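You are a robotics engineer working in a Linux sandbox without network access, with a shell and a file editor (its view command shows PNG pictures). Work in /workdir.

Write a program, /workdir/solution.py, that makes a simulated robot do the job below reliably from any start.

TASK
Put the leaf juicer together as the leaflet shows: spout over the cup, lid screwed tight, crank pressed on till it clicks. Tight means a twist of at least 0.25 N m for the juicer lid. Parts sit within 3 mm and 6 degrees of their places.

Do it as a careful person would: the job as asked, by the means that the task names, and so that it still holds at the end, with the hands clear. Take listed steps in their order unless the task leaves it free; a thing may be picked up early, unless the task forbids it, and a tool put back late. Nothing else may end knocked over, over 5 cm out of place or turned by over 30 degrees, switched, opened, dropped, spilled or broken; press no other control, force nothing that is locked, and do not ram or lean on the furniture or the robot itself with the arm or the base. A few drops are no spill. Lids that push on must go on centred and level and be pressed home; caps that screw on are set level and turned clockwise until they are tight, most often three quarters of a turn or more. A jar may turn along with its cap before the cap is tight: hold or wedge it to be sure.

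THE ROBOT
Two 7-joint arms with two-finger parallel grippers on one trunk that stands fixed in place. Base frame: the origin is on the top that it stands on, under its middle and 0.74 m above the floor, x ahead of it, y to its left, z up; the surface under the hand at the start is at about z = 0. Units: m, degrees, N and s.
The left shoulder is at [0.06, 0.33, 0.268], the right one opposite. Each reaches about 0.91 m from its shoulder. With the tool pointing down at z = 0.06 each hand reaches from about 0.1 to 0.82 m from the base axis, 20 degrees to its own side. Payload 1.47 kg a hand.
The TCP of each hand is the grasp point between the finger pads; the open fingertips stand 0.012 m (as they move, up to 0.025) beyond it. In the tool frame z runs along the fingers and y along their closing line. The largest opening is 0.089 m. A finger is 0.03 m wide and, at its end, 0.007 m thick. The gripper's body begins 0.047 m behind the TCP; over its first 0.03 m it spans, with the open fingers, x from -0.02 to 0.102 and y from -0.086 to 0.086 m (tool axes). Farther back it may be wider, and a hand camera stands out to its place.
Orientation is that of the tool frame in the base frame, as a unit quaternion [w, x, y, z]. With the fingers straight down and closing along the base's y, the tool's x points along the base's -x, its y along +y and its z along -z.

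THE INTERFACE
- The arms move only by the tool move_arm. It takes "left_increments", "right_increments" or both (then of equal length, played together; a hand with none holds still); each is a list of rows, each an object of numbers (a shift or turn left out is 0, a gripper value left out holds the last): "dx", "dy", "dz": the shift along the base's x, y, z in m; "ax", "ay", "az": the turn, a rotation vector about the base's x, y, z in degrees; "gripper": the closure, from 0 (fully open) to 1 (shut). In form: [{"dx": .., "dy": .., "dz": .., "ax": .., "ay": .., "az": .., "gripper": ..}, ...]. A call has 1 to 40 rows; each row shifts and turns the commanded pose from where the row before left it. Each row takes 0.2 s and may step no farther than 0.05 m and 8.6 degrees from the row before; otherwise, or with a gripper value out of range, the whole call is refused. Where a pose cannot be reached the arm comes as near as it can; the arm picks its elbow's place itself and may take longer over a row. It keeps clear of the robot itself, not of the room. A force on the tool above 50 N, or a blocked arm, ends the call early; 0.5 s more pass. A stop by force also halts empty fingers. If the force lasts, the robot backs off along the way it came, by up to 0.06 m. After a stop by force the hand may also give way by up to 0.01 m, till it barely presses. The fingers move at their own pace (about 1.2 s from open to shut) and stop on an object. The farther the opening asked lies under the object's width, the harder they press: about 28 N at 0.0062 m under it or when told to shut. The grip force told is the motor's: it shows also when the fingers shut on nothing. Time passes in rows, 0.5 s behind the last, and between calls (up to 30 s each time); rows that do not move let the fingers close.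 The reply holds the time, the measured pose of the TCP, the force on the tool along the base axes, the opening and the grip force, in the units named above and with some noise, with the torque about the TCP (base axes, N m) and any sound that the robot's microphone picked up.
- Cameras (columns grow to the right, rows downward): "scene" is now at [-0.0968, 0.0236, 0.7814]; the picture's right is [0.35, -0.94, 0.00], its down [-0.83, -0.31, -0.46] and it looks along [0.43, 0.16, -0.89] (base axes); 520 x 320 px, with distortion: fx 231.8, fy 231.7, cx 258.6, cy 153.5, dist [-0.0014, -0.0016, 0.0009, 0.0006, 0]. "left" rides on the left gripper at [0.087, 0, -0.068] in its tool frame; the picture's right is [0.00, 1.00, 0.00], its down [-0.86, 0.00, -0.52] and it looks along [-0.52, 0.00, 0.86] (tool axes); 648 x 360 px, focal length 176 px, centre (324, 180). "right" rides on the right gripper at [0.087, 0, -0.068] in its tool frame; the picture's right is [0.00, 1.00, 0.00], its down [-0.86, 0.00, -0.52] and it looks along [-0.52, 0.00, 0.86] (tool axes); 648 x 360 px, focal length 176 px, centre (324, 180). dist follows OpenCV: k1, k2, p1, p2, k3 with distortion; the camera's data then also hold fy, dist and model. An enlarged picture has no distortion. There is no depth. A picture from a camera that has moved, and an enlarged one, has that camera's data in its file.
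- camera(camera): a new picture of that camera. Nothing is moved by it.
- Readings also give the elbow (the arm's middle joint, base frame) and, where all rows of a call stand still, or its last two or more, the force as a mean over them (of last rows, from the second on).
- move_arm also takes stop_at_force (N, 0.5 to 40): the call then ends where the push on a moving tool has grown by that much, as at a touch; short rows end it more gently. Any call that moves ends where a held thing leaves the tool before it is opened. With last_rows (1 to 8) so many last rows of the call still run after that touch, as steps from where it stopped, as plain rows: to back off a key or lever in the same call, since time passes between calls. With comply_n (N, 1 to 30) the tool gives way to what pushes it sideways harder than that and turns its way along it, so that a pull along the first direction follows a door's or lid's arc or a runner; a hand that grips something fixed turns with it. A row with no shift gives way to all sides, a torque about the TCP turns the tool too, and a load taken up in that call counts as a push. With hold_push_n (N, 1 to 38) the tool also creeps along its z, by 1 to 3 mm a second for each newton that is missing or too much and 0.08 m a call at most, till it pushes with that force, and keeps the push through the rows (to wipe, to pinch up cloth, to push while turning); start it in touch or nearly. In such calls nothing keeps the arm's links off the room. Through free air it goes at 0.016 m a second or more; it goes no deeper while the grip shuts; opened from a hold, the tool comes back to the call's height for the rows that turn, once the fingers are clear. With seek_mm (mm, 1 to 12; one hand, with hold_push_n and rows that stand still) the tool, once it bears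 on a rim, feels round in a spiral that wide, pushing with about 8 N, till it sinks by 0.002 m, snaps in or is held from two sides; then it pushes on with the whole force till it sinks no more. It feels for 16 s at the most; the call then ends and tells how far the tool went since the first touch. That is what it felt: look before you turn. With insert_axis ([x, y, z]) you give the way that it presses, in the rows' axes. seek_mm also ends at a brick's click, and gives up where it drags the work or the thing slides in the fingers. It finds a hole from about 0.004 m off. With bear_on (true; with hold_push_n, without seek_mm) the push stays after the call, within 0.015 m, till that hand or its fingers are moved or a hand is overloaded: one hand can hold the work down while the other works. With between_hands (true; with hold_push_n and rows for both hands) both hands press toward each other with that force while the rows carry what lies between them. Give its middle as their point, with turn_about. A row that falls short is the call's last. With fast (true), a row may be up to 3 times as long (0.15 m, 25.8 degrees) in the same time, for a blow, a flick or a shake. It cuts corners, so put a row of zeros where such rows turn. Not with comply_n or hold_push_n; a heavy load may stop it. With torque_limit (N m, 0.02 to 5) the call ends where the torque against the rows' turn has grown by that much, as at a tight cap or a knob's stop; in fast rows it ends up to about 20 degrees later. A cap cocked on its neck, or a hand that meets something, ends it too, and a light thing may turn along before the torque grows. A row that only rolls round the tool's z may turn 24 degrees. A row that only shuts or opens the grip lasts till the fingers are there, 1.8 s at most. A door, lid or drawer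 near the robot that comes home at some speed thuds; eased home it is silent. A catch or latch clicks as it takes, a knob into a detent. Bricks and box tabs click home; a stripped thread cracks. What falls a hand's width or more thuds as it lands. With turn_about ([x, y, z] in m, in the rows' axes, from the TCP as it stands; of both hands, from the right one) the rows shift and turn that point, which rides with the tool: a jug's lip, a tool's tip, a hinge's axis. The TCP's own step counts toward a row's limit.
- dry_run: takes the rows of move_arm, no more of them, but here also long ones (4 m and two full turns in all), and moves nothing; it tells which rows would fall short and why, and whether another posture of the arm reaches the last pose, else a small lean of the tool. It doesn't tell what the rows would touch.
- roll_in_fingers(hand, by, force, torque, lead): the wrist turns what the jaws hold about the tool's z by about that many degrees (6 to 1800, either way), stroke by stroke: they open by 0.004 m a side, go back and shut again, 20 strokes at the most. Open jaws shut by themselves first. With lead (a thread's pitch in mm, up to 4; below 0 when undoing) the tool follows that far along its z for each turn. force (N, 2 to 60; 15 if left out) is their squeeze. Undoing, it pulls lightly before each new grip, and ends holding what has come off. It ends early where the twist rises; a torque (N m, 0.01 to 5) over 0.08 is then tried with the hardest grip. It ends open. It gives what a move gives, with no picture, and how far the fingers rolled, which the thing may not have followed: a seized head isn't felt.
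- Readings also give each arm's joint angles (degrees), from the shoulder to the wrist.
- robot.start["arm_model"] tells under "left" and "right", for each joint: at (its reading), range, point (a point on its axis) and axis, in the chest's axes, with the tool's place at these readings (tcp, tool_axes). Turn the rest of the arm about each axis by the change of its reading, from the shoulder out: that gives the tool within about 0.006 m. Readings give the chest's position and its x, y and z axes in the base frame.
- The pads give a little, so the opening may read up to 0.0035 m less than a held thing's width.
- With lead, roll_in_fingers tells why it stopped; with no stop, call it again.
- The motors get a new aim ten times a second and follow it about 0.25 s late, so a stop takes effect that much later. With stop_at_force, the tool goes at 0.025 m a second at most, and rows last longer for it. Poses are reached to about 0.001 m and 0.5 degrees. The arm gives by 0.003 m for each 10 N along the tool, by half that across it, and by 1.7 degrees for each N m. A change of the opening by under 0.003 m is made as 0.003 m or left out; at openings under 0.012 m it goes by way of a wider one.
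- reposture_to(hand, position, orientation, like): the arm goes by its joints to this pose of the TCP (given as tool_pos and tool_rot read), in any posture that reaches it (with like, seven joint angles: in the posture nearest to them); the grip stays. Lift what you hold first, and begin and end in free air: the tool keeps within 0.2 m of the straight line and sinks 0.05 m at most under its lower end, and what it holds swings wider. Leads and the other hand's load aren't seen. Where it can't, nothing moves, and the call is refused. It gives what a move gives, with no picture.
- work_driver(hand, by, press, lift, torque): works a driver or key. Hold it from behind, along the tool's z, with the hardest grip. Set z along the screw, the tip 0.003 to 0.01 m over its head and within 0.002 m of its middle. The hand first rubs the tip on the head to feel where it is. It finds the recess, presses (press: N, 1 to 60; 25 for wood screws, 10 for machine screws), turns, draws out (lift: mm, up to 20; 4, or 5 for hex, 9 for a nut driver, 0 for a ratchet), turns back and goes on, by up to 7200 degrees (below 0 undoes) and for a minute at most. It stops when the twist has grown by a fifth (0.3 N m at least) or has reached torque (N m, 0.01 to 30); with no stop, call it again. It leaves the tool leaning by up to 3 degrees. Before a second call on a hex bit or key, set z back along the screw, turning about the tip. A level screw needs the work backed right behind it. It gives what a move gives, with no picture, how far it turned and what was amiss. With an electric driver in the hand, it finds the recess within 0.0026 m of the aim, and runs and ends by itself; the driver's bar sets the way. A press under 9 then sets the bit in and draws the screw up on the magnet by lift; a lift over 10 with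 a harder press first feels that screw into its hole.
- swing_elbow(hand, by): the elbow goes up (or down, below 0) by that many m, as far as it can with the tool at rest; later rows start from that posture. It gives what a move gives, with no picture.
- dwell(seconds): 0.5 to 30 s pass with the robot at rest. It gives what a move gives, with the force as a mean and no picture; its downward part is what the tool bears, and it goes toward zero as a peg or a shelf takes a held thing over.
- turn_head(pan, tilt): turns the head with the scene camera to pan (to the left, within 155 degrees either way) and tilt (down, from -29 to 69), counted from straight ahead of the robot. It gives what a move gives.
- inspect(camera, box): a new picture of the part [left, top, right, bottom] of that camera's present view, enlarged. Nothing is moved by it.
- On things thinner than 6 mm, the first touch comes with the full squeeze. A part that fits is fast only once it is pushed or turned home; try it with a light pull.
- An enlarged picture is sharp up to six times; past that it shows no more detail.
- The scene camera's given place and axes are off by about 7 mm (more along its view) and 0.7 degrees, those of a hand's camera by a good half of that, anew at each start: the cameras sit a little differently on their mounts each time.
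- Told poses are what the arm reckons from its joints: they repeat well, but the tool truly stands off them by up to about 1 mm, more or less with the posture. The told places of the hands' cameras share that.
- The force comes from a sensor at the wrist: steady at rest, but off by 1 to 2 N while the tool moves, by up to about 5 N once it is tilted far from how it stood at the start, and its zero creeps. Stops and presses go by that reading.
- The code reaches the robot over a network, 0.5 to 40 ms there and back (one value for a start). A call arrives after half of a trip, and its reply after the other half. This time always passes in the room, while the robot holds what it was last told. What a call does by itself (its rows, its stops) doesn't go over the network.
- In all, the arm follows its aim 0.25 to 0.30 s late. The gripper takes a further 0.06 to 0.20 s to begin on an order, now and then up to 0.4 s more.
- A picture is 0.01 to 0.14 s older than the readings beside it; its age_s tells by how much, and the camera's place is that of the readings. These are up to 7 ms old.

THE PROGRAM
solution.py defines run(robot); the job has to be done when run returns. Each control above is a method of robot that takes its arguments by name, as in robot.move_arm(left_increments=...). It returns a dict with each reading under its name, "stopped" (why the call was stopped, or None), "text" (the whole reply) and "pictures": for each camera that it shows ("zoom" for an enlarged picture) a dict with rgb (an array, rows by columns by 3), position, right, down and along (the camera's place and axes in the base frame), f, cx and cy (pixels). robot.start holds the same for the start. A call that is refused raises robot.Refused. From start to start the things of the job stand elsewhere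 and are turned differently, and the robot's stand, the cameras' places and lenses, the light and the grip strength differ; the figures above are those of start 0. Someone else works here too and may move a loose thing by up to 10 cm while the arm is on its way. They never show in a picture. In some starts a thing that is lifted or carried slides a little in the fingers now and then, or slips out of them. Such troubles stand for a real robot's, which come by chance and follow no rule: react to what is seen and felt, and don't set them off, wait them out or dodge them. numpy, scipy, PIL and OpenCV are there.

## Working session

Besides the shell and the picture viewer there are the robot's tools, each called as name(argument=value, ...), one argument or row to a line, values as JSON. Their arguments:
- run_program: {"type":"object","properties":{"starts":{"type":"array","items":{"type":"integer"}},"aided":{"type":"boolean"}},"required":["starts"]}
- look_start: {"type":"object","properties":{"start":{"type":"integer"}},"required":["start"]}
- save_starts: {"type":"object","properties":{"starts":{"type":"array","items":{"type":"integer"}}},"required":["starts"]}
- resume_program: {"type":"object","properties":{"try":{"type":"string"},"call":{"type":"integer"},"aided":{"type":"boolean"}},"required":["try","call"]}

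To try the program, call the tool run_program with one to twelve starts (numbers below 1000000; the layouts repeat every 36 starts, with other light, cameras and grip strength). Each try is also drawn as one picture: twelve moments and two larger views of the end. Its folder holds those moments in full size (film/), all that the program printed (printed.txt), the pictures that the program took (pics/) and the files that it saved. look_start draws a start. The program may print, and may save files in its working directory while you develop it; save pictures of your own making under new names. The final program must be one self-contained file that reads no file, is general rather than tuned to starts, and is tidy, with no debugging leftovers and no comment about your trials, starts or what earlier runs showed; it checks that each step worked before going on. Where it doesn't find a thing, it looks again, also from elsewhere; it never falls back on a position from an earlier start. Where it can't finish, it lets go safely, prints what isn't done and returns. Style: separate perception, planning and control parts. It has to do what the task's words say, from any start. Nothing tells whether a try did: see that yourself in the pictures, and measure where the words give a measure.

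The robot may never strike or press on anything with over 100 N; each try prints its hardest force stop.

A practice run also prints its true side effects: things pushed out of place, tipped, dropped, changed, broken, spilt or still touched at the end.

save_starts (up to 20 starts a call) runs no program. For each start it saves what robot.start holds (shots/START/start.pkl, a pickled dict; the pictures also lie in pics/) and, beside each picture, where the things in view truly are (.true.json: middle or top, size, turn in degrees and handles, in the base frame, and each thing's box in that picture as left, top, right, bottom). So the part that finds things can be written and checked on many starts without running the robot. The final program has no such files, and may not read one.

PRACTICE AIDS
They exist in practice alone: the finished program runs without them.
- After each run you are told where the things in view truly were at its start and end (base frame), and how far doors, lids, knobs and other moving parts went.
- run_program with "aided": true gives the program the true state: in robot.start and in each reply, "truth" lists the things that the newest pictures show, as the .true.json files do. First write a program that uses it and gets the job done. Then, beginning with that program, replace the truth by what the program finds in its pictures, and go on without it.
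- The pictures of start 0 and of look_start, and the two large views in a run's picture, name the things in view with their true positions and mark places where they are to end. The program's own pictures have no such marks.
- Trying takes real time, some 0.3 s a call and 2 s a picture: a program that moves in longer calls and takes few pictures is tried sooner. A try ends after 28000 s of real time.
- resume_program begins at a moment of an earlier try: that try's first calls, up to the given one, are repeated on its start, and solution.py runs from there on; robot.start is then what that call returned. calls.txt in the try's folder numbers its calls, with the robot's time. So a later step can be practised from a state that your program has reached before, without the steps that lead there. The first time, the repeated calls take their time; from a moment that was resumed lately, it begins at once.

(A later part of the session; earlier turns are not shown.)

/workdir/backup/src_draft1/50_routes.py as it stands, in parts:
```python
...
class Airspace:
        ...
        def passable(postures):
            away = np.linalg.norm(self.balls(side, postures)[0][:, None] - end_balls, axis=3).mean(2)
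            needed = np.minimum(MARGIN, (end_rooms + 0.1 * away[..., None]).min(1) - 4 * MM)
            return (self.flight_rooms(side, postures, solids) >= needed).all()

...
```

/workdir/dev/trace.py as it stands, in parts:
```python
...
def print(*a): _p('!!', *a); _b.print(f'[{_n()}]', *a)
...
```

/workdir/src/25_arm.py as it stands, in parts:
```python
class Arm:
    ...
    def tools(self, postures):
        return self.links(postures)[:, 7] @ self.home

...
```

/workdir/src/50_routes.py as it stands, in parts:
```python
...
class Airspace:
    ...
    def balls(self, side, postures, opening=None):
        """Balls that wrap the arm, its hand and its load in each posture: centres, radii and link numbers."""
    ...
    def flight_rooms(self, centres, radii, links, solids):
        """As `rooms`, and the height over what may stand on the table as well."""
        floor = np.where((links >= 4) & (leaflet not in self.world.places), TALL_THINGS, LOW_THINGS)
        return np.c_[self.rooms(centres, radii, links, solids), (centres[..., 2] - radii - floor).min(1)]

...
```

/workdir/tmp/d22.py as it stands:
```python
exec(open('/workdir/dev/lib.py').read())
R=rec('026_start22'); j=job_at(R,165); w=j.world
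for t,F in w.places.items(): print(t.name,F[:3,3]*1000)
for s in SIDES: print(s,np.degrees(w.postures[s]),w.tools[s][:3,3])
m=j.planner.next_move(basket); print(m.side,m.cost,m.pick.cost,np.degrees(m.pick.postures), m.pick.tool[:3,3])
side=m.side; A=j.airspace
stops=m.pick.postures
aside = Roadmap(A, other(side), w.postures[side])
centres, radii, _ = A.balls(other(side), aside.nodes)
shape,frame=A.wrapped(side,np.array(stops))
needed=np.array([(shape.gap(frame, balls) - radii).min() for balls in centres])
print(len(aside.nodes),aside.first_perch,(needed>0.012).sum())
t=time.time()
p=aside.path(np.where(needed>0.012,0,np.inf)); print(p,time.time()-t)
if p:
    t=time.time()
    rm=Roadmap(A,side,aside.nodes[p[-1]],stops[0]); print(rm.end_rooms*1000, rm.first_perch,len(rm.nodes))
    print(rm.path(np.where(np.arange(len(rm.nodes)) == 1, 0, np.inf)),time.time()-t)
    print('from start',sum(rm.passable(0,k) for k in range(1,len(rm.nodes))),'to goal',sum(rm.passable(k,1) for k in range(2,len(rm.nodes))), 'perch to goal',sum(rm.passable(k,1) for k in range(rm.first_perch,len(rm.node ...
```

```bash
cd /workdir && cat src/30_views.py src/35_fit.py
```

```text
# ======================================================================================
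# Perception: pictures and views
# ======================================================================================

# Redness, blueness and lightness of each paint beside the table's, and how much they vary.
TABLE_PAINT = ((0, 0, -0.05), (0.014, 0.018, 0.35))
PAINTS = {
    "white": ((-0.042, 0.092, -0.2), (0.017, 0.032, 0.5)),
    "paper": ((-0.04, 0.09, 0.15), (0.025, 0.03, 0.3)),
    "steel": ((-0.035, 0.09, -0.25), (0.027, 0.042, 0.4)),
    "dim": ((-0.072, 0.19, -0.85), (0.025, 0.055, 0.5)),
    "black": ((-0.052, 0.17, -1.1), (0.035, 0.065, 0.35)),
    "glass": ((-0.09, 0.078, -0.05), (0.024, 0.027, 0.22)),
    "tile": ((-0.14, 0.06, -0.1), (0.025, 0.03, 0.35)),
    "brown": ((0.15, 0.05, -1.1), (0.065, 0.06, 0.4)),
    "red": ((0.8, 0.06, -0.75), (0.3, 0.07, 0.45)),
    "orange": ((0.51, -0.5, -0.6), (0.11, 0.22, 0.4)),
    "lime": ((-0.48, -0.59, -0.5), (0.11, 0.17, 0.45)),
    "pine": ((-0.48, -0.05, -0.8), (0.12, 0.07, 0.45)),
}


class Lens:
    """What is learnt about a camera: how it truly sits, and the colour that the table has in it."""

    def __init__(self):
        self.correction = np.eye(4)
        self.table_tint = None


class Picture:
    """A camera's picture, and the maps of colours and edges that are drawn from it."""

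    def __init__(self, shot, lens):
        self.lens, self.rgb = lens, np.asarray(shot["rgb"])
        self.size = np.array(self.rgb.shape[1::-1])
        self.focal, self.centre = shot["f"], np.array([shot["cx"], shot["cy"]]) - 0.5
        self.grains = {}

    def shows(self, pixels, margin=2):
        off = abs(pixels - (self.size - 1) / 2) - ((self.size - 1) / 2 - margin)
        return np.maximum(off[..., 0], off[..., 1]) < 0

    def read(self, image, pixels, *layer):
        """Values of a map of this picture, which may be coarser than the picture."""
        row, column = (np.clip((pixels[..., axis] + 0.5) * (count / self.size[axis]), 0, count - 1).astype(int)
                       for axis, count in zip((1, 0), image.shape))
        return image[(row, column, *layer)]

    def tones(self):
        return cv2.GaussianBlur(np.log(np.float32(self.rgb) + 25), (0, 0), 0.8)

    def tints(self):
        """Redness, blueness and lightness, such that a shadow changes only the last."""
        red, green, blue = cv2.split(cv2.GaussianBlur(np.log(np.float32(self.rgb) + 6), (0, 0), 0.8))
        light = (red + green + blue) / 3
        return np.dstack([red - green, blue - green - 0.07 * light, light])

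    def density(self, paint):
        """How likely each pixel's colour is for a paint."""
        centre, spread = np.float32(paint)
        scaled = cv2.transform(self.tints, np.c_[np.eye(3), -centre - self.lens.table_tint] / spread[:, None])
        return cv2.pow(cv2.transform(scaled * scaled, np.array([[1, 1, 1, 6]]) / 6), -4) / spread.prod()

    def table_odds(self):
        """From -1 to 1, whether the table's top is what the picture shows around each pixel."""
        return np.clip(4 * cv2.blur(1 / (1 + 300 / self.density(TABLE_PAINT)), (7, 7)) - 2.6, -1, 1)

    def paint_odds(self):
        """From -1 to 1, whether each pixel shows a paint rather than the table or anything else."""
        table = self.density(TABLE_PAINT)
        return np.dstack([np.float16(2 / (1 + (table + 0.04 / math.prod(paint[1])) / self.density(paint)) - 1)
                          for paint in PAINTS.values()])

    def grain(self, blur):
        """Edge directions as doubled angles: of length near 1 on a clear edge, near 0 on a plain area."""
        if blur and blur not in self.grains:
            self.grains[blur] = cv2.GaussianBlur(self.grain(0), (0, 0), blur)
        elif blur not in self.grains:
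            dx, dy = (cv2.Sobel(self.tones, cv2.CV_32F, *order, scale=0.125) for order in ((1, 0), (0, 1)))
            xx, xy, yy = (cv2.GaussianBlur((a * b).sum(2), (0, 0), 0.7) for a, b in ((dx, dx), (dx, dy), (dy, dy)))
            floor = max(4 * float(np.quantile(xx + yy, 0.25)), 1e-4)
            self.grains[0] = np.dstack([xx - yy, 2 * xy]) / (xx + yy + floor)[..., None]
        return self.grains[blur]

    def edge_support(self, pixels, normals, blur=0):
        """How well the picture's edges agree with these, from -1 to 1."""
        grain, nx, ny = self.read(self.grain(blur), pixels), normals[..., 0], normals[..., 1]
        return grain[..., 0] * (nx * nx - ny * ny) + grain[..., 1] * 2 * nx * ny

    def nearest_edges(self, pixels, normals, reach):
        """Offsets along the normals to the best edge within reach (in pixels), and how clear each is."""
        offsets = np.arange(-reach - 1.5, reach + 1.6, 0.5)
        tangents = np.c_[normals[:, 1], -normals[:, 0]]
        profile = 0
        for aside in (-2, 0, 2):
            spots = ((pixels + aside * tangents)[:, None] + offsets[:, None] * normals[:, None]).astype(np.float32)
            profile = profile + cv2.remap(self.tones, spots, None, cv2.INTER_CUBIC, borderMode=cv2.BORDER_REPLICATE) / 3
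        slope = np.linalg.norm(profile[:, 2:] - profile[:, :-2], axis=2)
        before, here, after = slope[:, :-2], slope[:, 1:-1], slope[:, 2:]
        clarity = here ** 2 / (here ** 2 + 0.02 ** 2)
        merit = ((here >= before) & (here > after)) * clarity * here ** 0.25 / (1 + (offsets[2:-2] / reach) ** 2)
        rows, best = np.arange(len(pixels)), merit.argmax(1)
        a, b, c = before[rows, best], here[rows, best], after[rows, best]
        offset = offsets[2:-2][best] + np.clip(0.25 * (c - a) / np.maximum(2 * b - a - c, 1e-6), -0.25, 0.25)
        aligned = np.clip(1 + self.edge_support(pixels + offset[:, None] * normals, normals), 0, 1)
        return offset, clarity[rows, best] * (merit[rows, best] > 0) * aligned


class View:
    """A picture with its camera's pose, and with the placed shapes that are known to cover parts of it."""

    def __init__(self, picture, frame, screens=()):
        self.picture, self.frame, self.screens = picture, frame, list(screens)
        self.eye, self.into_camera = frame[:3, 3], inverse(frame)

    def behind(self, screens):
        return View(self.picture, self.frame, self.screens + screens)

    def project(self, points):
        local = apply(self.into_camera, points)
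        return local[..., :2] / np.maximum(local[..., 2:], 1e-3) * self.picture.focal + self.picture.centre

    def pixel_size(self, points):
        return np.maximum(apply(self.into_camera, points)[..., 2], 0.02) / self.picture.focal

    def normals(self, points, tangents):
        """Pixels of edge points, and the directions across the edges there."""
        pixels = self.project(points)
        along = unit(self.project(points + 0.1 * MM * tangents) - pixels)
        return pixels, np.stack([-along[..., 1], along[..., 0]], -1)

    def uncovered(self):
        """A coarse map of where no screen covers the picture."""
        columns, rows = self.picture.size // 3
        pixels = (grid(range(rows), range(columns))[:, ::-1] + 0.5) * self.picture.size / (columns, rows) - 0.5
        rays = unit(np.c_[(pixels - self.picture.centre) / self.picture.focal, np.ones(len(pixels))])
        free = np.isinf(in_batches(lambda some: range_to(self.screens, self.eye, some), rays @ self.frame[:3, :3].T, 5000))
        return cv2.erode(free.reshape(rows, columns).astype(np.uint8), np.ones((3, 3))) > 0

    def sees(self, pixels):
        return self.picture.shows(pixels) & self.picture.read(self.uncovered, pixels)

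    def sample(self, image, points, *layer):
        """Values of a map of the picture at these points; 0 where they can't be seen."""
        pixels = self.project(points)
        return np.float32(self.picture.read(image, pixels, *layer)) * self.sees(pixels)

    def edges_of(self, shape, frame):
        """Points and tangents along the edges of a placed shape that are in view, and which share these are."""
        spacing = max(4 * self.pixel_size(apply(frame, shape.middle)), shape.radius / 40)
        points, tangents = shape.visible_edges(apply(inverse(frame), self.eye), spacing)
        points, tangents = apply(frame, points), tangents @ frame[:3, :3].T
        seen = (self.picture.shows(self.project(points), 4)
                & (range_to(self.screens, self.eye, unit(points - self.eye)) > np.linalg.norm(points - self.eye, axis=1)))
        return points[seen], tangents[seen], seen.sum() / max(len(seen), 1)

    def paint_blob(self, paints, points, radius):
        """By how much some paints are commoner within a radius of these points than just beyond it."""
        size = self.picture.size
        sums = cv2.integral(np.float32(self.picture.paint_odds[..., paints]).max(2).clip(0)
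                            * cv2.resize(self.uncovered.astype(np.float32), tuple(map(int, size))))
        pixels, half = self.project(points), radius / self.pixel_size(points)[:, None]

        def total(reach):
            (left, top), (right, bottom) = (np.clip(pixels + way * reach, 0, size).astype(int).T for way in (-1, 1))
            return sums[bottom, right] - sums[bottom, left] - sums[top, right] + sums[top, left]

        return (total(half) - (total(3 * half) - total(2 * half)) / 5) / (2 * half[:, 0]) ** 2


def range_to(solids, eye, rays):
    """How far rays from an eye run before they meet one of these placed shapes, its own housing apart."""
    nearest = np.full(len(rays), np.inf)
    for shape, frame in solids:
        centre = apply(frame, shape.middle) - eye
        spare = centre @ centre - shape.radius ** 2
        near = rays @ centre > (np.sqrt(spare) if spare > 0 else -np.inf)
        if near.any():
            hits = shape.first_hit(frame, eye, rays[near])
            nearest[near] = np.minimum(nearest[near], np.where(hits > 0.03, hits, np.inf).min(0))
    return nearest


# ======================================================================================
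# Perception: measuring poses by edges
# ======================================================================================

@dataclasses.dataclass
class Fit:
    frame: np.ndarray
    agreement: float    # share of the edges in view that the pictures show where they should be
    in_view: float      # share of the edges that is in view


class Slack:
    """How far a pose may be off: three shifts in mm and three turns, along and about the axes of a pivot."""

    def __init__(self, expected, shifts, turns, pivot=None):
        self.expected = expected
        self.pivot = pose(expected[:3, 3]) if pivot is None else pivot
        self.spread = np.r_[np.multiply(shifts, MM), np.radians(turns)]

    def frame(self, twist):
        return self.pivot @ twist_pose(twist) @ inverse(self.pivot) @ self.expected

    def effects(self, view, points, pixels, normals):
        """How many pixels each edge point moves across its edge for each unit of a twist."""
        nudged = view.project(points + 0.1 * MM * self.pivot[:3, :3].T[:, None])
        push = ((nudged - pixels) * normals).sum(2).T / (0.1 * MM)
        return np.c_[push, np.cross(apply(inverse(self.pivot), points), push)]


def refine(sights, slack, twist, reaches):
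    """Draws shapes onto the nearest edges in pictures. `sights` holds pairs of a view and a shape."""
    for reach in reaches:
        rows, shares = [], []
        for view, shape in sights:
            points, tangents, share = view.edges_of(shape, slack.frame(twist))
            shares.append(share)
            if len(points):
                pixels, normals = view.normals(points, tangents)
                rows.append((slack.effects(view, points, pixels, normals),
                             *view.picture.nearest_edges(pixels, normals, reach)))
        if not rows:
            return Fit(slack.expected, 0.0, 0.0)
        effects, offsets, clarity = map(np.concatenate, zip(*rows))
        step = np.zeros(6)
        for tolerance in np.geomspace(reach, max(0.8, reach / 4), 8):
            weights = 0.2 * clarity / (1 + ((offsets - effects @ step) / tolerance) ** 2) ** 2
            step = np.linalg.solve(effects.T @ (effects * weights[:, None]) + np.diag(slack.spread ** -2),
                                   effects.T @ (weights * offsets) - twist / slack.spread ** 2)
        twist = twist + step
    return Fit(slack.frame(twist), np.mean(clarity * (abs(offsets - effects @ step) < 1)), max(shares))


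def measure(sights, slack, tries=3):
    """The pose within the slack that best lays the shapes on their edges in the pictures."""
    twists = np.random.default_rng(0).normal(size=(2000, 6)) * 1.3 * slack.spread
    support = -0.004 * ((twists / slack.spread) ** 2).sum(1)
    for view, shape in sights:
        points, tangents, _ = view.edges_of(shape, slack.expected)
        if len(points):
            points, tangents = (array[::len(points) // 150 + 1] for array in (points, tangents))
            moves = twists[:, None, :3] + np.cross(twists[:, None, 3:], apply(inverse(slack.pivot), points))
            pixels = view.project(points + moves @ slack.pivot[:3, :3].T)
            support += (view.picture.edge_support(pixels, view.normals(points, tangents)[1], 2)
                        * view.picture.shows(pixels)).mean(1) / len(sights)
    starts = [np.zeros(6), *twists[np.argsort(-support)[:tries]]]
    return max((refine(sights, slack, twist, (6, 4, 2.5, 2, 1.5)) for twist in starts), key=lambda fit: fit.agreement)
```

```bash
cd /workdir && cat src/40_detect.py src/45_eyes.py
```

```text
# ======================================================================================
# Perception: finding things
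# ======================================================================================

Aspect = collections.namedtuple("Aspect", "edges tangents patches paints weights halo")
SLANT = (1, -2, 2)   # an ordinary direction to see a thing from


def paint_numbers(names):
    return np.array([list(PAINTS).index(name) for name in names], int)


@functools.cache
def paints_of(shape):
    return paint_numbers({solid.paint for solid in shape.solids} & set(PAINTS))


@functools.cache
def aspect(shape, direction):
    """What a shape shows toward a direction. Paints that cover little of it weigh more for their area."""
    eye = shape.middle + max(0.35, 3 * shape.radius) * unit(np.array(direction))
    points, paints, away = shape.sketch(eye, 26)
    painted = (away == 0) & [paint in PAINTS for paint in paints]
    paints = paint_numbers(paints[painted])
    weights = (np.bincount(paints)[paints] / max(len(paints), 1)) ** -0.5
    return Aspect(*shape.visible_edges(eye, shape.radius / 6), points[painted], paints, weights,
                  points[(away > 1.5) & (away < 2.5)])


def likeness(view, shape, frames, blur=None):
    """For each pose, a quick guess at how much of the colours and, given a blur, the edges the shape explains."""
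    eyes = ((view.eye - frames[:, :3, 3])[:, None] @ frames[:, :3, :3])[:, 0]
    codes = np.rint(3 * unit(eyes - shape.middle)).astype(int)
    _, firsts, groups = np.unique(codes @ [49, 7, 1], return_index=True, return_inverse=True)
    usual, odds, result = aspect(shape, SLANT), view.picture.paint_odds, np.zeros(len(frames))
    for group, first in enumerate(firsts):
        look, chosen = aspect(shape, tuple(codes[first])), frames[groups == group]
        merit = view.sample(odds, apply(chosen, look.patches), look.paints) @ look.weights / usual.weights.sum()
        spilt = view.sample(odds, apply(chosen, look.halo), np.bincount(usual.paints).argmax())
        merit -= np.maximum(spilt, 0).sum(1) / len(usual.halo)
        if blur is not None:
            points = apply(chosen, look.edges)
            pixels, normals = view.normals(points, look.tangents @ chosen[:, :3, :3].transpose(0, 2, 1))
            support = (view.picture.edge_support(pixels, normals, blur) - 0.2) * view.sees(pixels)
            merit = 0.5 * merit + 0.8 * support.sum(1) / len(usual.edges)
        result[groups == group] = merit
    return result


def overlap(view, shape, frame):
    """How well a placed shape and the patch of its paints in the picture cover each other, from 0 to 1."""
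    points, paints, away = shape.sketch(apply(inverse(frame), view.eye), 50)
    pixels = view.project(apply(frame, points))
    chances, seen = (np.float32(view.picture.read(view.picture.paint_odds, pixels)) + 1) / 2, view.sees(pixels)
    inside, outside = seen & (away == 0), seen & (away > 1) & (away < 10)
    any_own = chances[:, paints_of(shape)].max(1)
    found = (chances[inside, paint_numbers(paints[inside])] + any_own[inside]).sum() / 2
    return found / (inside.sum() + np.maximum(2 * any_own[outside] - 1, 0).sum() + 1)


def peaks(guesses, merits, apart, count, least):
    """The best rows of x, y and yaw, leaving out those that are much like a better one."""
    chosen = []
    while len(chosen) < count and merits.max(initial=least) > least:
        chosen.append(guesses[merits.argmax()])
        alike = ((np.linalg.norm(guesses[:, :2] - chosen[-1][:2], axis=1) < apart)
                 & (abs(wrap(guesses[:, 2] - chosen[-1][2])) < 50))
        merits = np.where(alike, least, merits)
    return chosen


def spots_round(centres, reach, step):
    """Level grids of points within reach of some centres."""
    offsets = grid(*[np.arange(-reach, reach + MM, step)] * 2, [0])
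    return (np.reshape(centres, (-1, 1, 3)) + offsets[length(offsets) < reach]).reshape(-1, 3)


def search(views, thing, rest, spots, step, yaws=None):
    """Likely poses of a thing that lies in one way on the table, as pairs of merit and pose, the best first.

    Its middle is tried over spots that are a step apart.
    """
    shape, middle = thing.shape, apply(rest, thing.shape.middle)
    if not len(spots):
        return []
    if yaws is None:
        yaws = [0] if thing.plain and abs(rest[2, 2]) > 0.99 else range(0, 360, 15)

    def frames(guesses):
        x, y, yaw = np.transpose(guesses)
        return flat_pose(x, y, 0, yaw) @ pose(-middle * (1, 1, 0)) @ rest

    def merits(guesses, fineness=None):
        size = np.median([view.pixel_size(np.r_[guesses[0, :2], middle[2]]) for view in views])
        return sum(likeness(view, shape, frames(guesses), fineness and min(8, round(0.5 * fineness / size)))
                   for view in views)

    guesses = np.c_[np.repeat(spots[:, :2], len(yaws), 0), np.tile(yaws, len(spots))]
    guesses = guesses[np.argsort(-in_batches(merits, guesses, 800))[:400]]
    nudges = grid(*[np.linspace(-0.7, 0.7, 5) * step] * 2, np.linspace(-9, 9, 5) if len(yaws) > 1 else [0])
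    found = []
    for guess in peaks(guesses, merits(guesses, step), shape.radius / 2, 4, -0.1):
        near = merits(guess + nudges, step / 3)
        found.append((near.max(), frames(guess + nudges[[near.argmax()]])[0]))
    return sorted(found, key=lambda pair: -pair[0])


def search_step(shape):
    return max(shape.radius / 11, 5 * MM)


def sightings(view, thing, rests, free_points):
    """Where a thing may have its middle by a camera's whole view, the likeliest first."""
    shape, found = thing.shape, []
    for rest in rests:
        points = free_points * (1, 1, 0) + apply(rest, shape.middle) * (0, 0, 1)
        centres = peaks(points, view.paint_blob(paints_of(shape), points, 0.6 * shape.radius), 1.2 * shape.radius, 5, 0.04)
        step = 1.3 * search_step(shape)
        found += search([view], thing, rest, spots_round(centres, 0.55 * shape.radius, step), step)
    return [apply(frame, shape.middle) for merit, frame in sorted(found, key=lambda pair: -pair[0]) if merit > 0.15]


Sighting = collections.namedtuple("Sighting", "score thing frame")


def explanations(view, middle, rests, height_slack):
    """What may lie near a point, by a close view, the best first. `rests` tells how each thing may lie."""
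    guesses = []
    for thing, ways in rests.items():
        step = search_step(thing.shape)
        spots = spots_round(middle, 0.03, step)
        if view.sample(view.picture.paint_odds, spots[:, None], paints_of(thing.shape)).clip(0).max(1).mean() > 0.03:
            found = [pair for rest in ways for pair in search([view], thing, rest, spots, step)]
            guesses += [(merit, thing, frame) for merit, frame in sorted(found, key=lambda pair: -pair[0])[:3 + len(ways)]]
    found = []
    for merit, thing, frame in guesses:
        if merit > max(0.05, 0.5 * max(guess[0] for guess in guesses)):
            fit = measure([(view, thing.shape)], Slack(frame, (2, 2, height_slack), (0.3, 0.3, 5)), 2)
            if fit.in_view > 0.5:
                score = (fit.agreement + overlap(view, thing.shape, fit.frame)) / 2
                if thing is bowl:
                    spout = spout_fit(view, fit.frame)
                    score -= 0.2 * spout.in_view * max(0, 0.7 - spout.agreement)
                found.append(Sighting(score, thing, laid_like(fit.frame, frame)))
    return sorted(found, key=lambda sighting: -sighting.score)


def spout_fit(view, frame):
    """Whether the spout, which alone tells how the bowl is turned, shows where it should."""
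    return refine([(view.behind([(BOWL_BODY, frame)]), SPOUT)], Slack(frame, (0.5, 0.5, 0.5), (0.2, 0.2, 1)),
                  np.zeros(6), (2, 1.5))


def laid_like(measured, resting):
    """A measured pose, given the height and tilt of a pose that rests on the table."""
    twist = yaw_of(measured @ inverse(resting))
    return flat_pose(*measured[:2, 3], resting[2, 3], twist) @ pose(rotation=resting[:3, :3])


def table_tint(view, points):
    """The commonest plain colour at these points of the picture."""
    picture, pixels = view.picture, view.project(points)
    plain = view.sees(pixels) & (np.linalg.norm(picture.read(picture.grain(2), pixels), axis=1) < 0.2)
    tints = picture.read(picture.tints, pixels[plain])
    if len(tints) < 30:
        return None
    alike = (abs(tints[::len(tints) // 200 + 1, None, :2] - tints[:, :2]) < (0.02, 0.035)).all(2)
    return np.median(tints[alike[alike.sum(1).argmax()]], axis=0)


def find_table(views):
    """The table's frame: where its top covers most of the table's colour, backed by the wall's."""
    cell, steps = 0.02, np.arange(-1.5, 1.5, 0.02)
    spots = grid(steps, steps, [0])
    votes = sum(view.sample(view.picture.table_odds, spots) for view in views)
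    votes = np.clip(votes, -1, 1).reshape(len(steps), -1).astype(np.float32)
    best, frame = -np.inf, None
    for yaw in range(0, 180, 2):
        index = ((apply(turn(Z_AXIS, yaw), spots)[:, 1::-1] - steps[0]) / cell).astype(np.float32)
        turned = cv2.remap(votes, index.reshape(*votes.shape, 2), None, cv2.INTER_LINEAR)
        covered = cv2.blur(turned, tuple(np.rint(2 * TABLE_HALF[::-1] / cell).astype(int)))
        if covered.max() > best:
            best, frame = covered.max(), turn(Z_AXIS, yaw) @ pose(spots[covered.argmax()])
    slack = Slack(frame, (20, 20, 0.1), (0.01, 0.01, 2))
    frame = refine([(view, TABLE) for view in views], slack, np.zeros(6), (8, 5, 3)).frame
    wall = grid(np.arange(-0.7, 0.7, 0.02), [TABLE_HALF[1]], np.arange(0.04, 0.4, 0.02))

    def backing(table):
        return sum(view.sample(view.picture.paint_odds, apply(table, wall), paint_numbers(["tile"])).clip(0).sum()
                   for view in views)

    return max(frame, frame @ turn(Z_AXIS, 180), key=backing)


# ======================================================================================
# Perception: using the cameras
# ======================================================================================

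LIKELY = 0.56     # the least score of a sighting that is believed
CERTAIN = 0.66    # and of one that overrules an earlier sighting elsewhere


class Eyes:
    """Takes pictures with the robot at rest, and enters what they show into the world."""

    def __init__(self, link, world, start):
        self.link, self.world = link, world
        self.lenses = {camera: Lens() for camera in ("scene", *SIDES)}
        self.whole = {camera: Picture(start["pictures"][camera], lens) for camera, lens in self.lenses.items()}
        self.head = None

    def frame(self, camera):
        if camera == "scene":
            return self.head
        return self.world.tools[camera] @ CAMERA_MOUNT @ self.lenses[camera].correction

    def view_of(self, camera, shot):
        if camera == "scene":
            axes = np.column_stack([shot["right"], shot["down"], shot["along"]])
            self.head = pose(shot["position"], Rotation.from_matrix(axes).as_matrix())
        return View(Picture(shot, self.lenses[camera]), self.frame(camera), self.world.robot_shapes())

    def look(self, camera):
        """A camera's whole view, or None as long as it hasn't seen the table to judge colours by."""
        self.link.settle()
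        view = self.view_of(camera, self.link("camera", camera=camera)["pictures"][camera])
        if self.world.table is None:
            top = grid(np.arange(0, 0.5, 0.01), np.arange(-0.3, 0.3, 0.01), [0])
        else:
            top = self.world.table_points(0.015, 0.03)
        lens = self.lenses[camera]
        if self.world.table is not None or lens.table_tint is None:
            tint = table_tint(view.behind(self.world.things()), top)
            lens.table_tint = lens.table_tint if tint is None else tint
        return None if lens.table_tint is None else view

    def look_with_all(self):
        return {camera: view for camera in self.lenses if (view := self.look(camera))}

    def close_up(self, camera, points, margin=0.0):
        """An enlarged view that holds these points and a margin round them."""
        self.link.settle()
        whole = View(self.whole[camera], self.frame(camera))
        size = whole.picture.size
        pixels = np.clip(whole.project(np.vstack([points + margin * way for way in (*np.eye(3), *-np.eye(3))])), 0, size)
        half = np.clip((np.ptp(pixels, axis=0) / size).max(), 1 / 6, 1) * size / 2
        centre = np.clip((pixels.min(0) + pixels.max(0)) / 2, half, size - half)
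        box = [int(round(edge)) for edge in (*(centre - half), *(centre + half))]
        return self.view_of(camera, self.link("inspect", camera=camera, box=box)["pictures"]["zoom"])

    def see_fingers(self, side):
        """A close view of a hand's own fingers, in the tool's frame, and their outline."""
        outline = finger_outline(self.world.openings[side])
        picture = self.close_up(side, apply(self.world.tools[side], outline.skin), 0.014).picture
        return View(picture, CAMERA_MOUNT), outline

    def calibrate(self, side, sights):
        """Works out from views of its fingers how a hand's camera sits. Tells whether that went well."""
        shifts = grid(*[np.arange(-16, 17, 2) * MM] * 3)

        def support_in(view, outline, some_shifts):
            points, tangents, _ = view.edges_of(outline, np.eye(4))
            pixels, normals = view.normals(points[::2] + some_shifts[:, None], tangents[::2])
            return (view.picture.edge_support(pixels, normals, 3) * view.picture.shows(pixels)).mean(1)

        support = sum(in_batches(functools.partial(support_in, *sight), shifts, 1000) for sight in sights)
        slack = Slack(np.eye(4), (5, 5, 5), (0.5, 0.5, 0.5), pivot=CAMERA_MOUNT)
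        fit = max((refine(sights, slack, np.r_[shifts[index] @ CAMERA_MOUNT[:3, :3], 0, 0, 0], (8, 5, 3, 2, 1.5, 1.5))
                   for index in np.argsort(-support)[:3]), key=lambda fit: fit.agreement)
        self.lenses[side].correction = inverse(CAMERA_MOUNT) @ inverse(fit.frame) @ CAMERA_MOUNT
        return fit.agreement > 0.6

    def find_leaflet(self, views):
        table = self.world.table
        spots = apply(table, grid(np.arange(-0.7, 0.7, 0.04), np.arange(0, 0.43, 0.04), [0]))
        found = search(views, leaflet, leaflet.rest_poses[0], spots, 0.04, yaw_of(table) + np.arange(-30, 31, 15))
        merits = [merit for merit, _ in found] + [0, 0]
        if merits[0] > max(0.6, 1.7 * merits[1]):
            slack = Slack(found[0][1], (12, 12, 0.1), (0.01, 0.01, 3))
            self.world.places[leaflet] = measure([(view, LEAFLET) for view in views], slack).frame

    def examine(self, camera, view):
        """Searches a camera's present view for the things whose places aren't known."""
        world, tried = self.world, []
        for thing in (base, *world.loose_parts()):
            if thing in world.places:
                continue
            points = world.table_points(0.01, 0.02, 0.01)
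            points = points[room_at(points, world.things() + world.stands()) > 0.005]
            for middle in sightings(view.behind(world.things()), thing, world.ways[thing], points)[:3]:
                if thing not in world.places and all(length(middle - other) > 0.025 for other in tried):
                    tried.append(middle)
                    self.identify(camera, middle, thing)

    def identify(self, camera, middle, sought):
        """Looks closely at where a thing seems to have its middle, and enters what truly lies there."""
        world = self.world
        rivals = [base] if sought is base else world.loose_parts()
        view = self.close_up(camera, middle[None], sought.shape.radius + 0.035)
        found = explanations(view.behind(world.things()), middle, {thing: world.ways[thing] for thing in rivals},
                             7 if camera == "scene" else 0.7)
        if found and found[0].score > (CERTAIN if found[0].thing in world.places else LIKELY):
            world.places[found[0].thing] = found[0].frame

    def recheck(self, side, part):
        """Makes sure from above of where a part and its neighbours lie, and seeks those that have moved."""
        world, view = self.world, self.look(side)
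        if view is None:
            raise Trouble(f"the {side} camera doesn't see the table")
        middle = world.middle(part)
        del world.places[part]
        for other in world.loose_parts():
            if other in world.places and length(world.middle(other) - middle) < 0.25:
                frame, rest_of_view = world.places[other], view.behind(world.things(without=[other]))
                if rest_of_view.sees(view.project(apply(frame, other.shape.skin))).mean() > 0.7:
                    fit = measure([(rest_of_view, other.shape)], Slack(frame, (6, 6, 0.5), (0.1, 0.1, 3)))
                    world.places[other] = laid_like(fit.frame, frame)
                    if overlap(rest_of_view, other.shape, fit.frame) < 0.25:
                        world.lose(other)
        self.identify(side, middle, part)
        if part not in world.places:
            world.lose(part)
        self.examine(side, view)

    def locate(self, view, thing, shifts, turns):
        """Measures a standing thing near its known place."""
        slack = Slack(self.world.places[thing], shifts, turns)
        return measure([(view.behind(self.world.things(without=[thing])), thing.shape)], slack)

    def locate_load(self, side, view):
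        """Measures how a part sits in the fingers. Tells whether it was seen there."""
        world = self.world
        part = world.loads[side][0]
        slack = Slack(world.load_pose(side), (2, 0.7, 2), (1, 3, 2), pivot=world.tools[side] @ shift(z=0.012))
        fit = measure([(view.behind(world.things(without=[part])), part.shape)], slack)
        if fit.agreement > 0.3:
            world.loads[side] = (part, inverse(world.tools[side]) @ fit.frame)
        return fit.agreement > 0.3
```

```bash
cd /workdir && cat >> tmp/d22.py <<'E'
arm=rm.arm
T=arm.tools(rm.nodes)[:,:3,3]
good=[k for k in range(2,len(rm.nodes)) if rm.passable(k,1)]
for k in good: print(k,np.degrees(rm.nodes[k]).round(),T[k])
print('perches past')
for k in range(rm.first_perch,len(rm.nodes)):
    if np.degrees(rm.nodes[k,0])>60: print(k,np.degrees(rm.nodes[k]).round(),T[k])
print('all perches past')
P=A.perches[side]; ro=A.flight_rooms(*A.balls(side,P),rm.solids)
for q,r,t in zip(P,ro,arm.tools(P)[:,:3,3]):
    if np.degrees(q[0])>60 and np.hypot(*(t-arm.shoulder)[:2])<0.32: print(np.degrees(q).round(),t,(r*1000).round())
print(np.degrees(arm.limits))
E
python3 tmp/d22.py | tail -70; ls runs/026_start22 runs/026_start22/film | head -40
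```

```text
45 [ 90. -52.   0. 135.  -0.  97. 135.] [0.06 0.12 0.36]
46 [  70.  -52.    0.  135.   -0.   97. -135.] [0.13 0.13 0.36]
47 [ 70. -52.   0. 135.  -0.  97. -65.] [0.13 0.13 0.36]
48 [ 70. -52.   0. 135.  -0.  97.   0.] [0.13 0.13 0.36]
49 [ 70. -52.   0. 135.  -0.  97.  65.] [0.13 0.13 0.36]
50 [ 70. -52.   0. 135.  -0.  97. 135.] [0.13 0.13 0.36]
87 [  90.  -34.    0.  126.   -0.   88. -135.] [0.06 0.03 0.36]
88 [ 90. -34.   0. 126.  -0.  88.  65.] [0.06 0.03 0.36]
89 [ 90. -34.   0. 126.  -0.  88. 135.] [0.06 0.03 0.36]
90 [  70.  -34.    0.  126.   -0.   88. -135.] [0.16 0.05 0.36]
91 [ 70. -34.   0. 126.  -0.  88. -65.] [0.16 0.05 0.36]
92 [ 70. -34.   0. 126.  -0.  88.   0.] [0.16 0.05 0.36]
93 [ 70. -34.   0. 126.  -0.  88.  65.] [0.16 0.05 0.36]
94 [ 70. -34.   0. 126.  -0.  88. 135.] [0.16 0.05 0.36]
125 [  90.   -7.    0.  103.    0.   84. -135.] [ 0.06 -0.11  0.36]
126 [ 90.  -7.   0. 103.  -0.  84.  65.] [ 0.06 -0.11  0.36]
127 [ 90.  -7.   0. 103.  -0.  84. 135.] [ 0.06 -0.11  0.36]
128 [  70.   -7.    0.  103.    0.   84. -135.] [ 0.21 -0.08  0.36]
129 [ 70.  -7.   0. 103.   0.  84. -65.] [ 0.21 -0.08  0.36]
130 [ 70.  -7.   0. 103.   0.  84.   0.] [ 0.21 -0.08  0.36]
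131 [ 70.  -7.   0. 103.  -0.  84.  65.] [ 0.21 -0.08  0.36]
132 [ 70.  -7.   0. 103.  -0.  84. 135.] [ 0.21 -0.08  0.36]
158 [  70.   23.    0.   64.    0.   92. -135.] [ 0.26 -0.22  0.36]
159 [ 70.  23.   0.  64.   0.  92. -65.] [ 0.26 -0.22  0.36]
160 [70. 23.  0. 64.  0. 92. -0.] [ 0.26 -0.22  0.36]
161 [70. 23.  0. 64.  0. 92. 65.] [ 0.26 -0.22  0.36]
162 [ 70.  23.   0.  64.   0.  92. 135.] [ 0.26 -0.22  0.36]
all perches past
[ 130.  -52.    0.  135.   -0.   97. -135.] [-0.08  0.17  0.36] [356. 475.  23. 276.  81. 145. 106.]
[130. -52.   0. 135.  -0.  97. -65.] [-0.08  0.17  0.36] [356. 470.  23. 267.  58. 125. 106.]
[130. -52.   0. 135.  -0.  97.   0.] [-0.08  0.17  0.36] [356. 453.  23. 253.  61. 159. 106.]
[130. -52.   0. 135.  -0.  97.  65.] [-0.08  0.17  0.36] [356. 454.  23. 221.  49. 142. 106.]
[130. -52.   0. 135.  -0.  97. 135.] [-0.08  0.17  0.36] [356. 459.  22. 254.  56. 130. 106.]
[ 110.  -52.    0.  135.   -0.   97. -135.] [-0.01  0.13  0.36] [352. 435.  31. 211.  56. 145. 106.]
[110. -52.   0. 135.  -0.  97. -65.] [-0.01  0.13  0.36] [375. 400.  31. 191.  49. 125. 106.]
[110. -52.   0. 135.  -0.  97.   0.] [-0.01  0.13  0.36] [342. 405.  31. 191.  12. 159. 106.]
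[110. -52.   0. 135.  -0.  97.  65.] [-0.01  0.13  0.36] [349. 404.  31. 166.  40. 142. 106.]
[110. -52.   0. 135.  -0.  97. 135.] [-0.01  0.13  0.36] [354. 395.  31. 187.  68. 130. 106.]
[  90.  -52.    0.  135.   -0.   97. -135.] [0.06 0.12 0.36] [299. 387.  62. 176.  67. 145. 106.]
[ 90. -52.   0. 135.  -0.  97. -65.] [0.06 0.12 0.36] [294. 356.  62. 148.  51. 125. 106.]
[ 90. -52.   0. 135.  -0.  97.   0.] [0.06 0.12 0.36] [277. 377.  62. 127.  91. 159. 106.]
[ 90. -52.   0. 135.  -0.  97.  65.] [0.06 0.12 0.36] [277. 373.  62. 153.  75. 142. 106.]
[ 90. -52.   0. 135.  -0.  97. 135.] [0.06 0.12 0.36] [283. 359.  62. 155.  98. 130. 106.]
[  70.  -52.    0.  135.   -0.   97. -135.] [0.13 0.13 0.36] [258. 357. 112. 155.  98. 145. 106.]
[ 70. -52.   0. 135.  -0.  97. -65.] [0.13 0.13 0.36] [224. 352. 112. 152.  87. 125. 106.]
[ 70. -52.   0. 135.  -0.  97.   0.] [0.13 0.13 0.36] [227. 360. 112. 151. 108. 159. 106.]
[ 70. -52.   0. 135.  -0.  97.  65.] [0.13 0.13 0.36] [225. 349. 112. 144.  87. 142. 106.]
[ 70. -52.   0. 135.  -0.  97. 135.] [0.13 0.13 0.36] [219. 362. 112. 169.  98. 130. 106.]
[ 130.  -34.    0.  126.   -0.   88. -135.] [-0.13  0.1   0.36] [367. 457.  99. 251.  23. 211. 106.]
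[130. -34.   0. 126.  -0.  88. -65.] [-0.13  0.1   0.36] [367. 465.  99. 247.  28. 204. 106.]
[130. -34.   0. 126.  -0.  88.   0.] [-0.13  0.1   0.36] [367. 440.  99. 223.  10. 242. 106.]
[130. -34.   0. 126.  -0.  88.  65.] [-0.13  0.1   0.36] [367. 448.  99. 196. -28. 216. 106.]
[130. -34.   0. 126.  -0.  88. 135.] [-0.13  0.1   0.36] [367. 452.  99. 231.   9. 211. 106.]
[ 110.  -34.    0.  126.   -0.   88. -135.] [-0.04  0.05  0.36] [364. 386. 101. 151. -20. 211. 106.]
[110. -34.   0. 126.  -0.  88. -65.] [-0.04  0.05  0.36] [390. 365. 101. 135. -17. 204. 106.]
[110. -34.   0. 126.  -0.  88.   0.] [-0.04  0.05  0.36] [359. 360. 101. 140. -18. 242. 106.]
[110. -34.   0. 126.  -0.  88.  65.] [-0.04  0.05  0.36] [370. 367. 101. 139. -38. 216. 106.]
[110. -34.   0. 126.  -0.  88. 135.] [-0.04  0.05  0.36] [362. 357. 101. 128. -15. 211. 106.]
[  90.  -34.    0.  126.   -0.   88. -135.] [0.06 0.03 0.36] [280. 327. 118. 105.  42. 211. 106.]
[ 90. -34.   0. 126.  -0.  88. -65.] [0.06 0.03 0.36] [288. 295. 118. 105.  11. 204. 106.]
[ 90. -34.   0. 126.  -0.  88.   0.] [0.06 0.03 0.36] [264. 315. 118. 105.  29. 242. 106.]
[ 90. -34.   0. 126.  -0.  88.  65.] [0.06 0.03 0.36] [269. 314. 118. 105.  59. 216. 106.]
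[ 90. -34.   0. 126.  -0.  88. 135.] [0.06 0.03 0.36] [276. 296. 118. 105.  66. 211. 106.]
[  70.  -34.    0.  126.   -0.   88. -135.] [0.16 0.05 0.36] [209. 287. 147. 105. 130. 211. 106.]
[ 70. -34.   0. 126.  -0.  88. -65.] [0.16 0.05 0.36] [187. 284. 147. 105. 128. 204. 106.]
[ 70. -34.   0. 126.  -0.  88.   0.] [0.16 0.05 0.36] [183. 305. 147. 105. 128. 242. 106.]
[ 70. -34.   0. 126.  -0.  88.  65.] [0.16 0.05 0.36] [187. 280. 147. 105. 131. 216. 106.]
[ 70. -34.   0. 126.  -0.  88. 135.] [0.16 0.05 0.36] [180. 293. 147. 105. 139. 211. 106.]
[[-175. -116. -175.   -3. -175.  -95. -175.]
 [ 175.  118.  175.  181.  175.  178.  175.]]
runs/026_start22:
calls.txt
film
film.png
pics
printed.txt
rec.pkl
solution.py
trace.txt

runs/026_start22/film:
00_0s.png
01_27s.png
02_46s.png
03_86s.png
04_124s.png
05_190s.png
06_250s.png
07_365s.png
08_527s.png
09_713s.png
10_795s.png
11_933s.png
```

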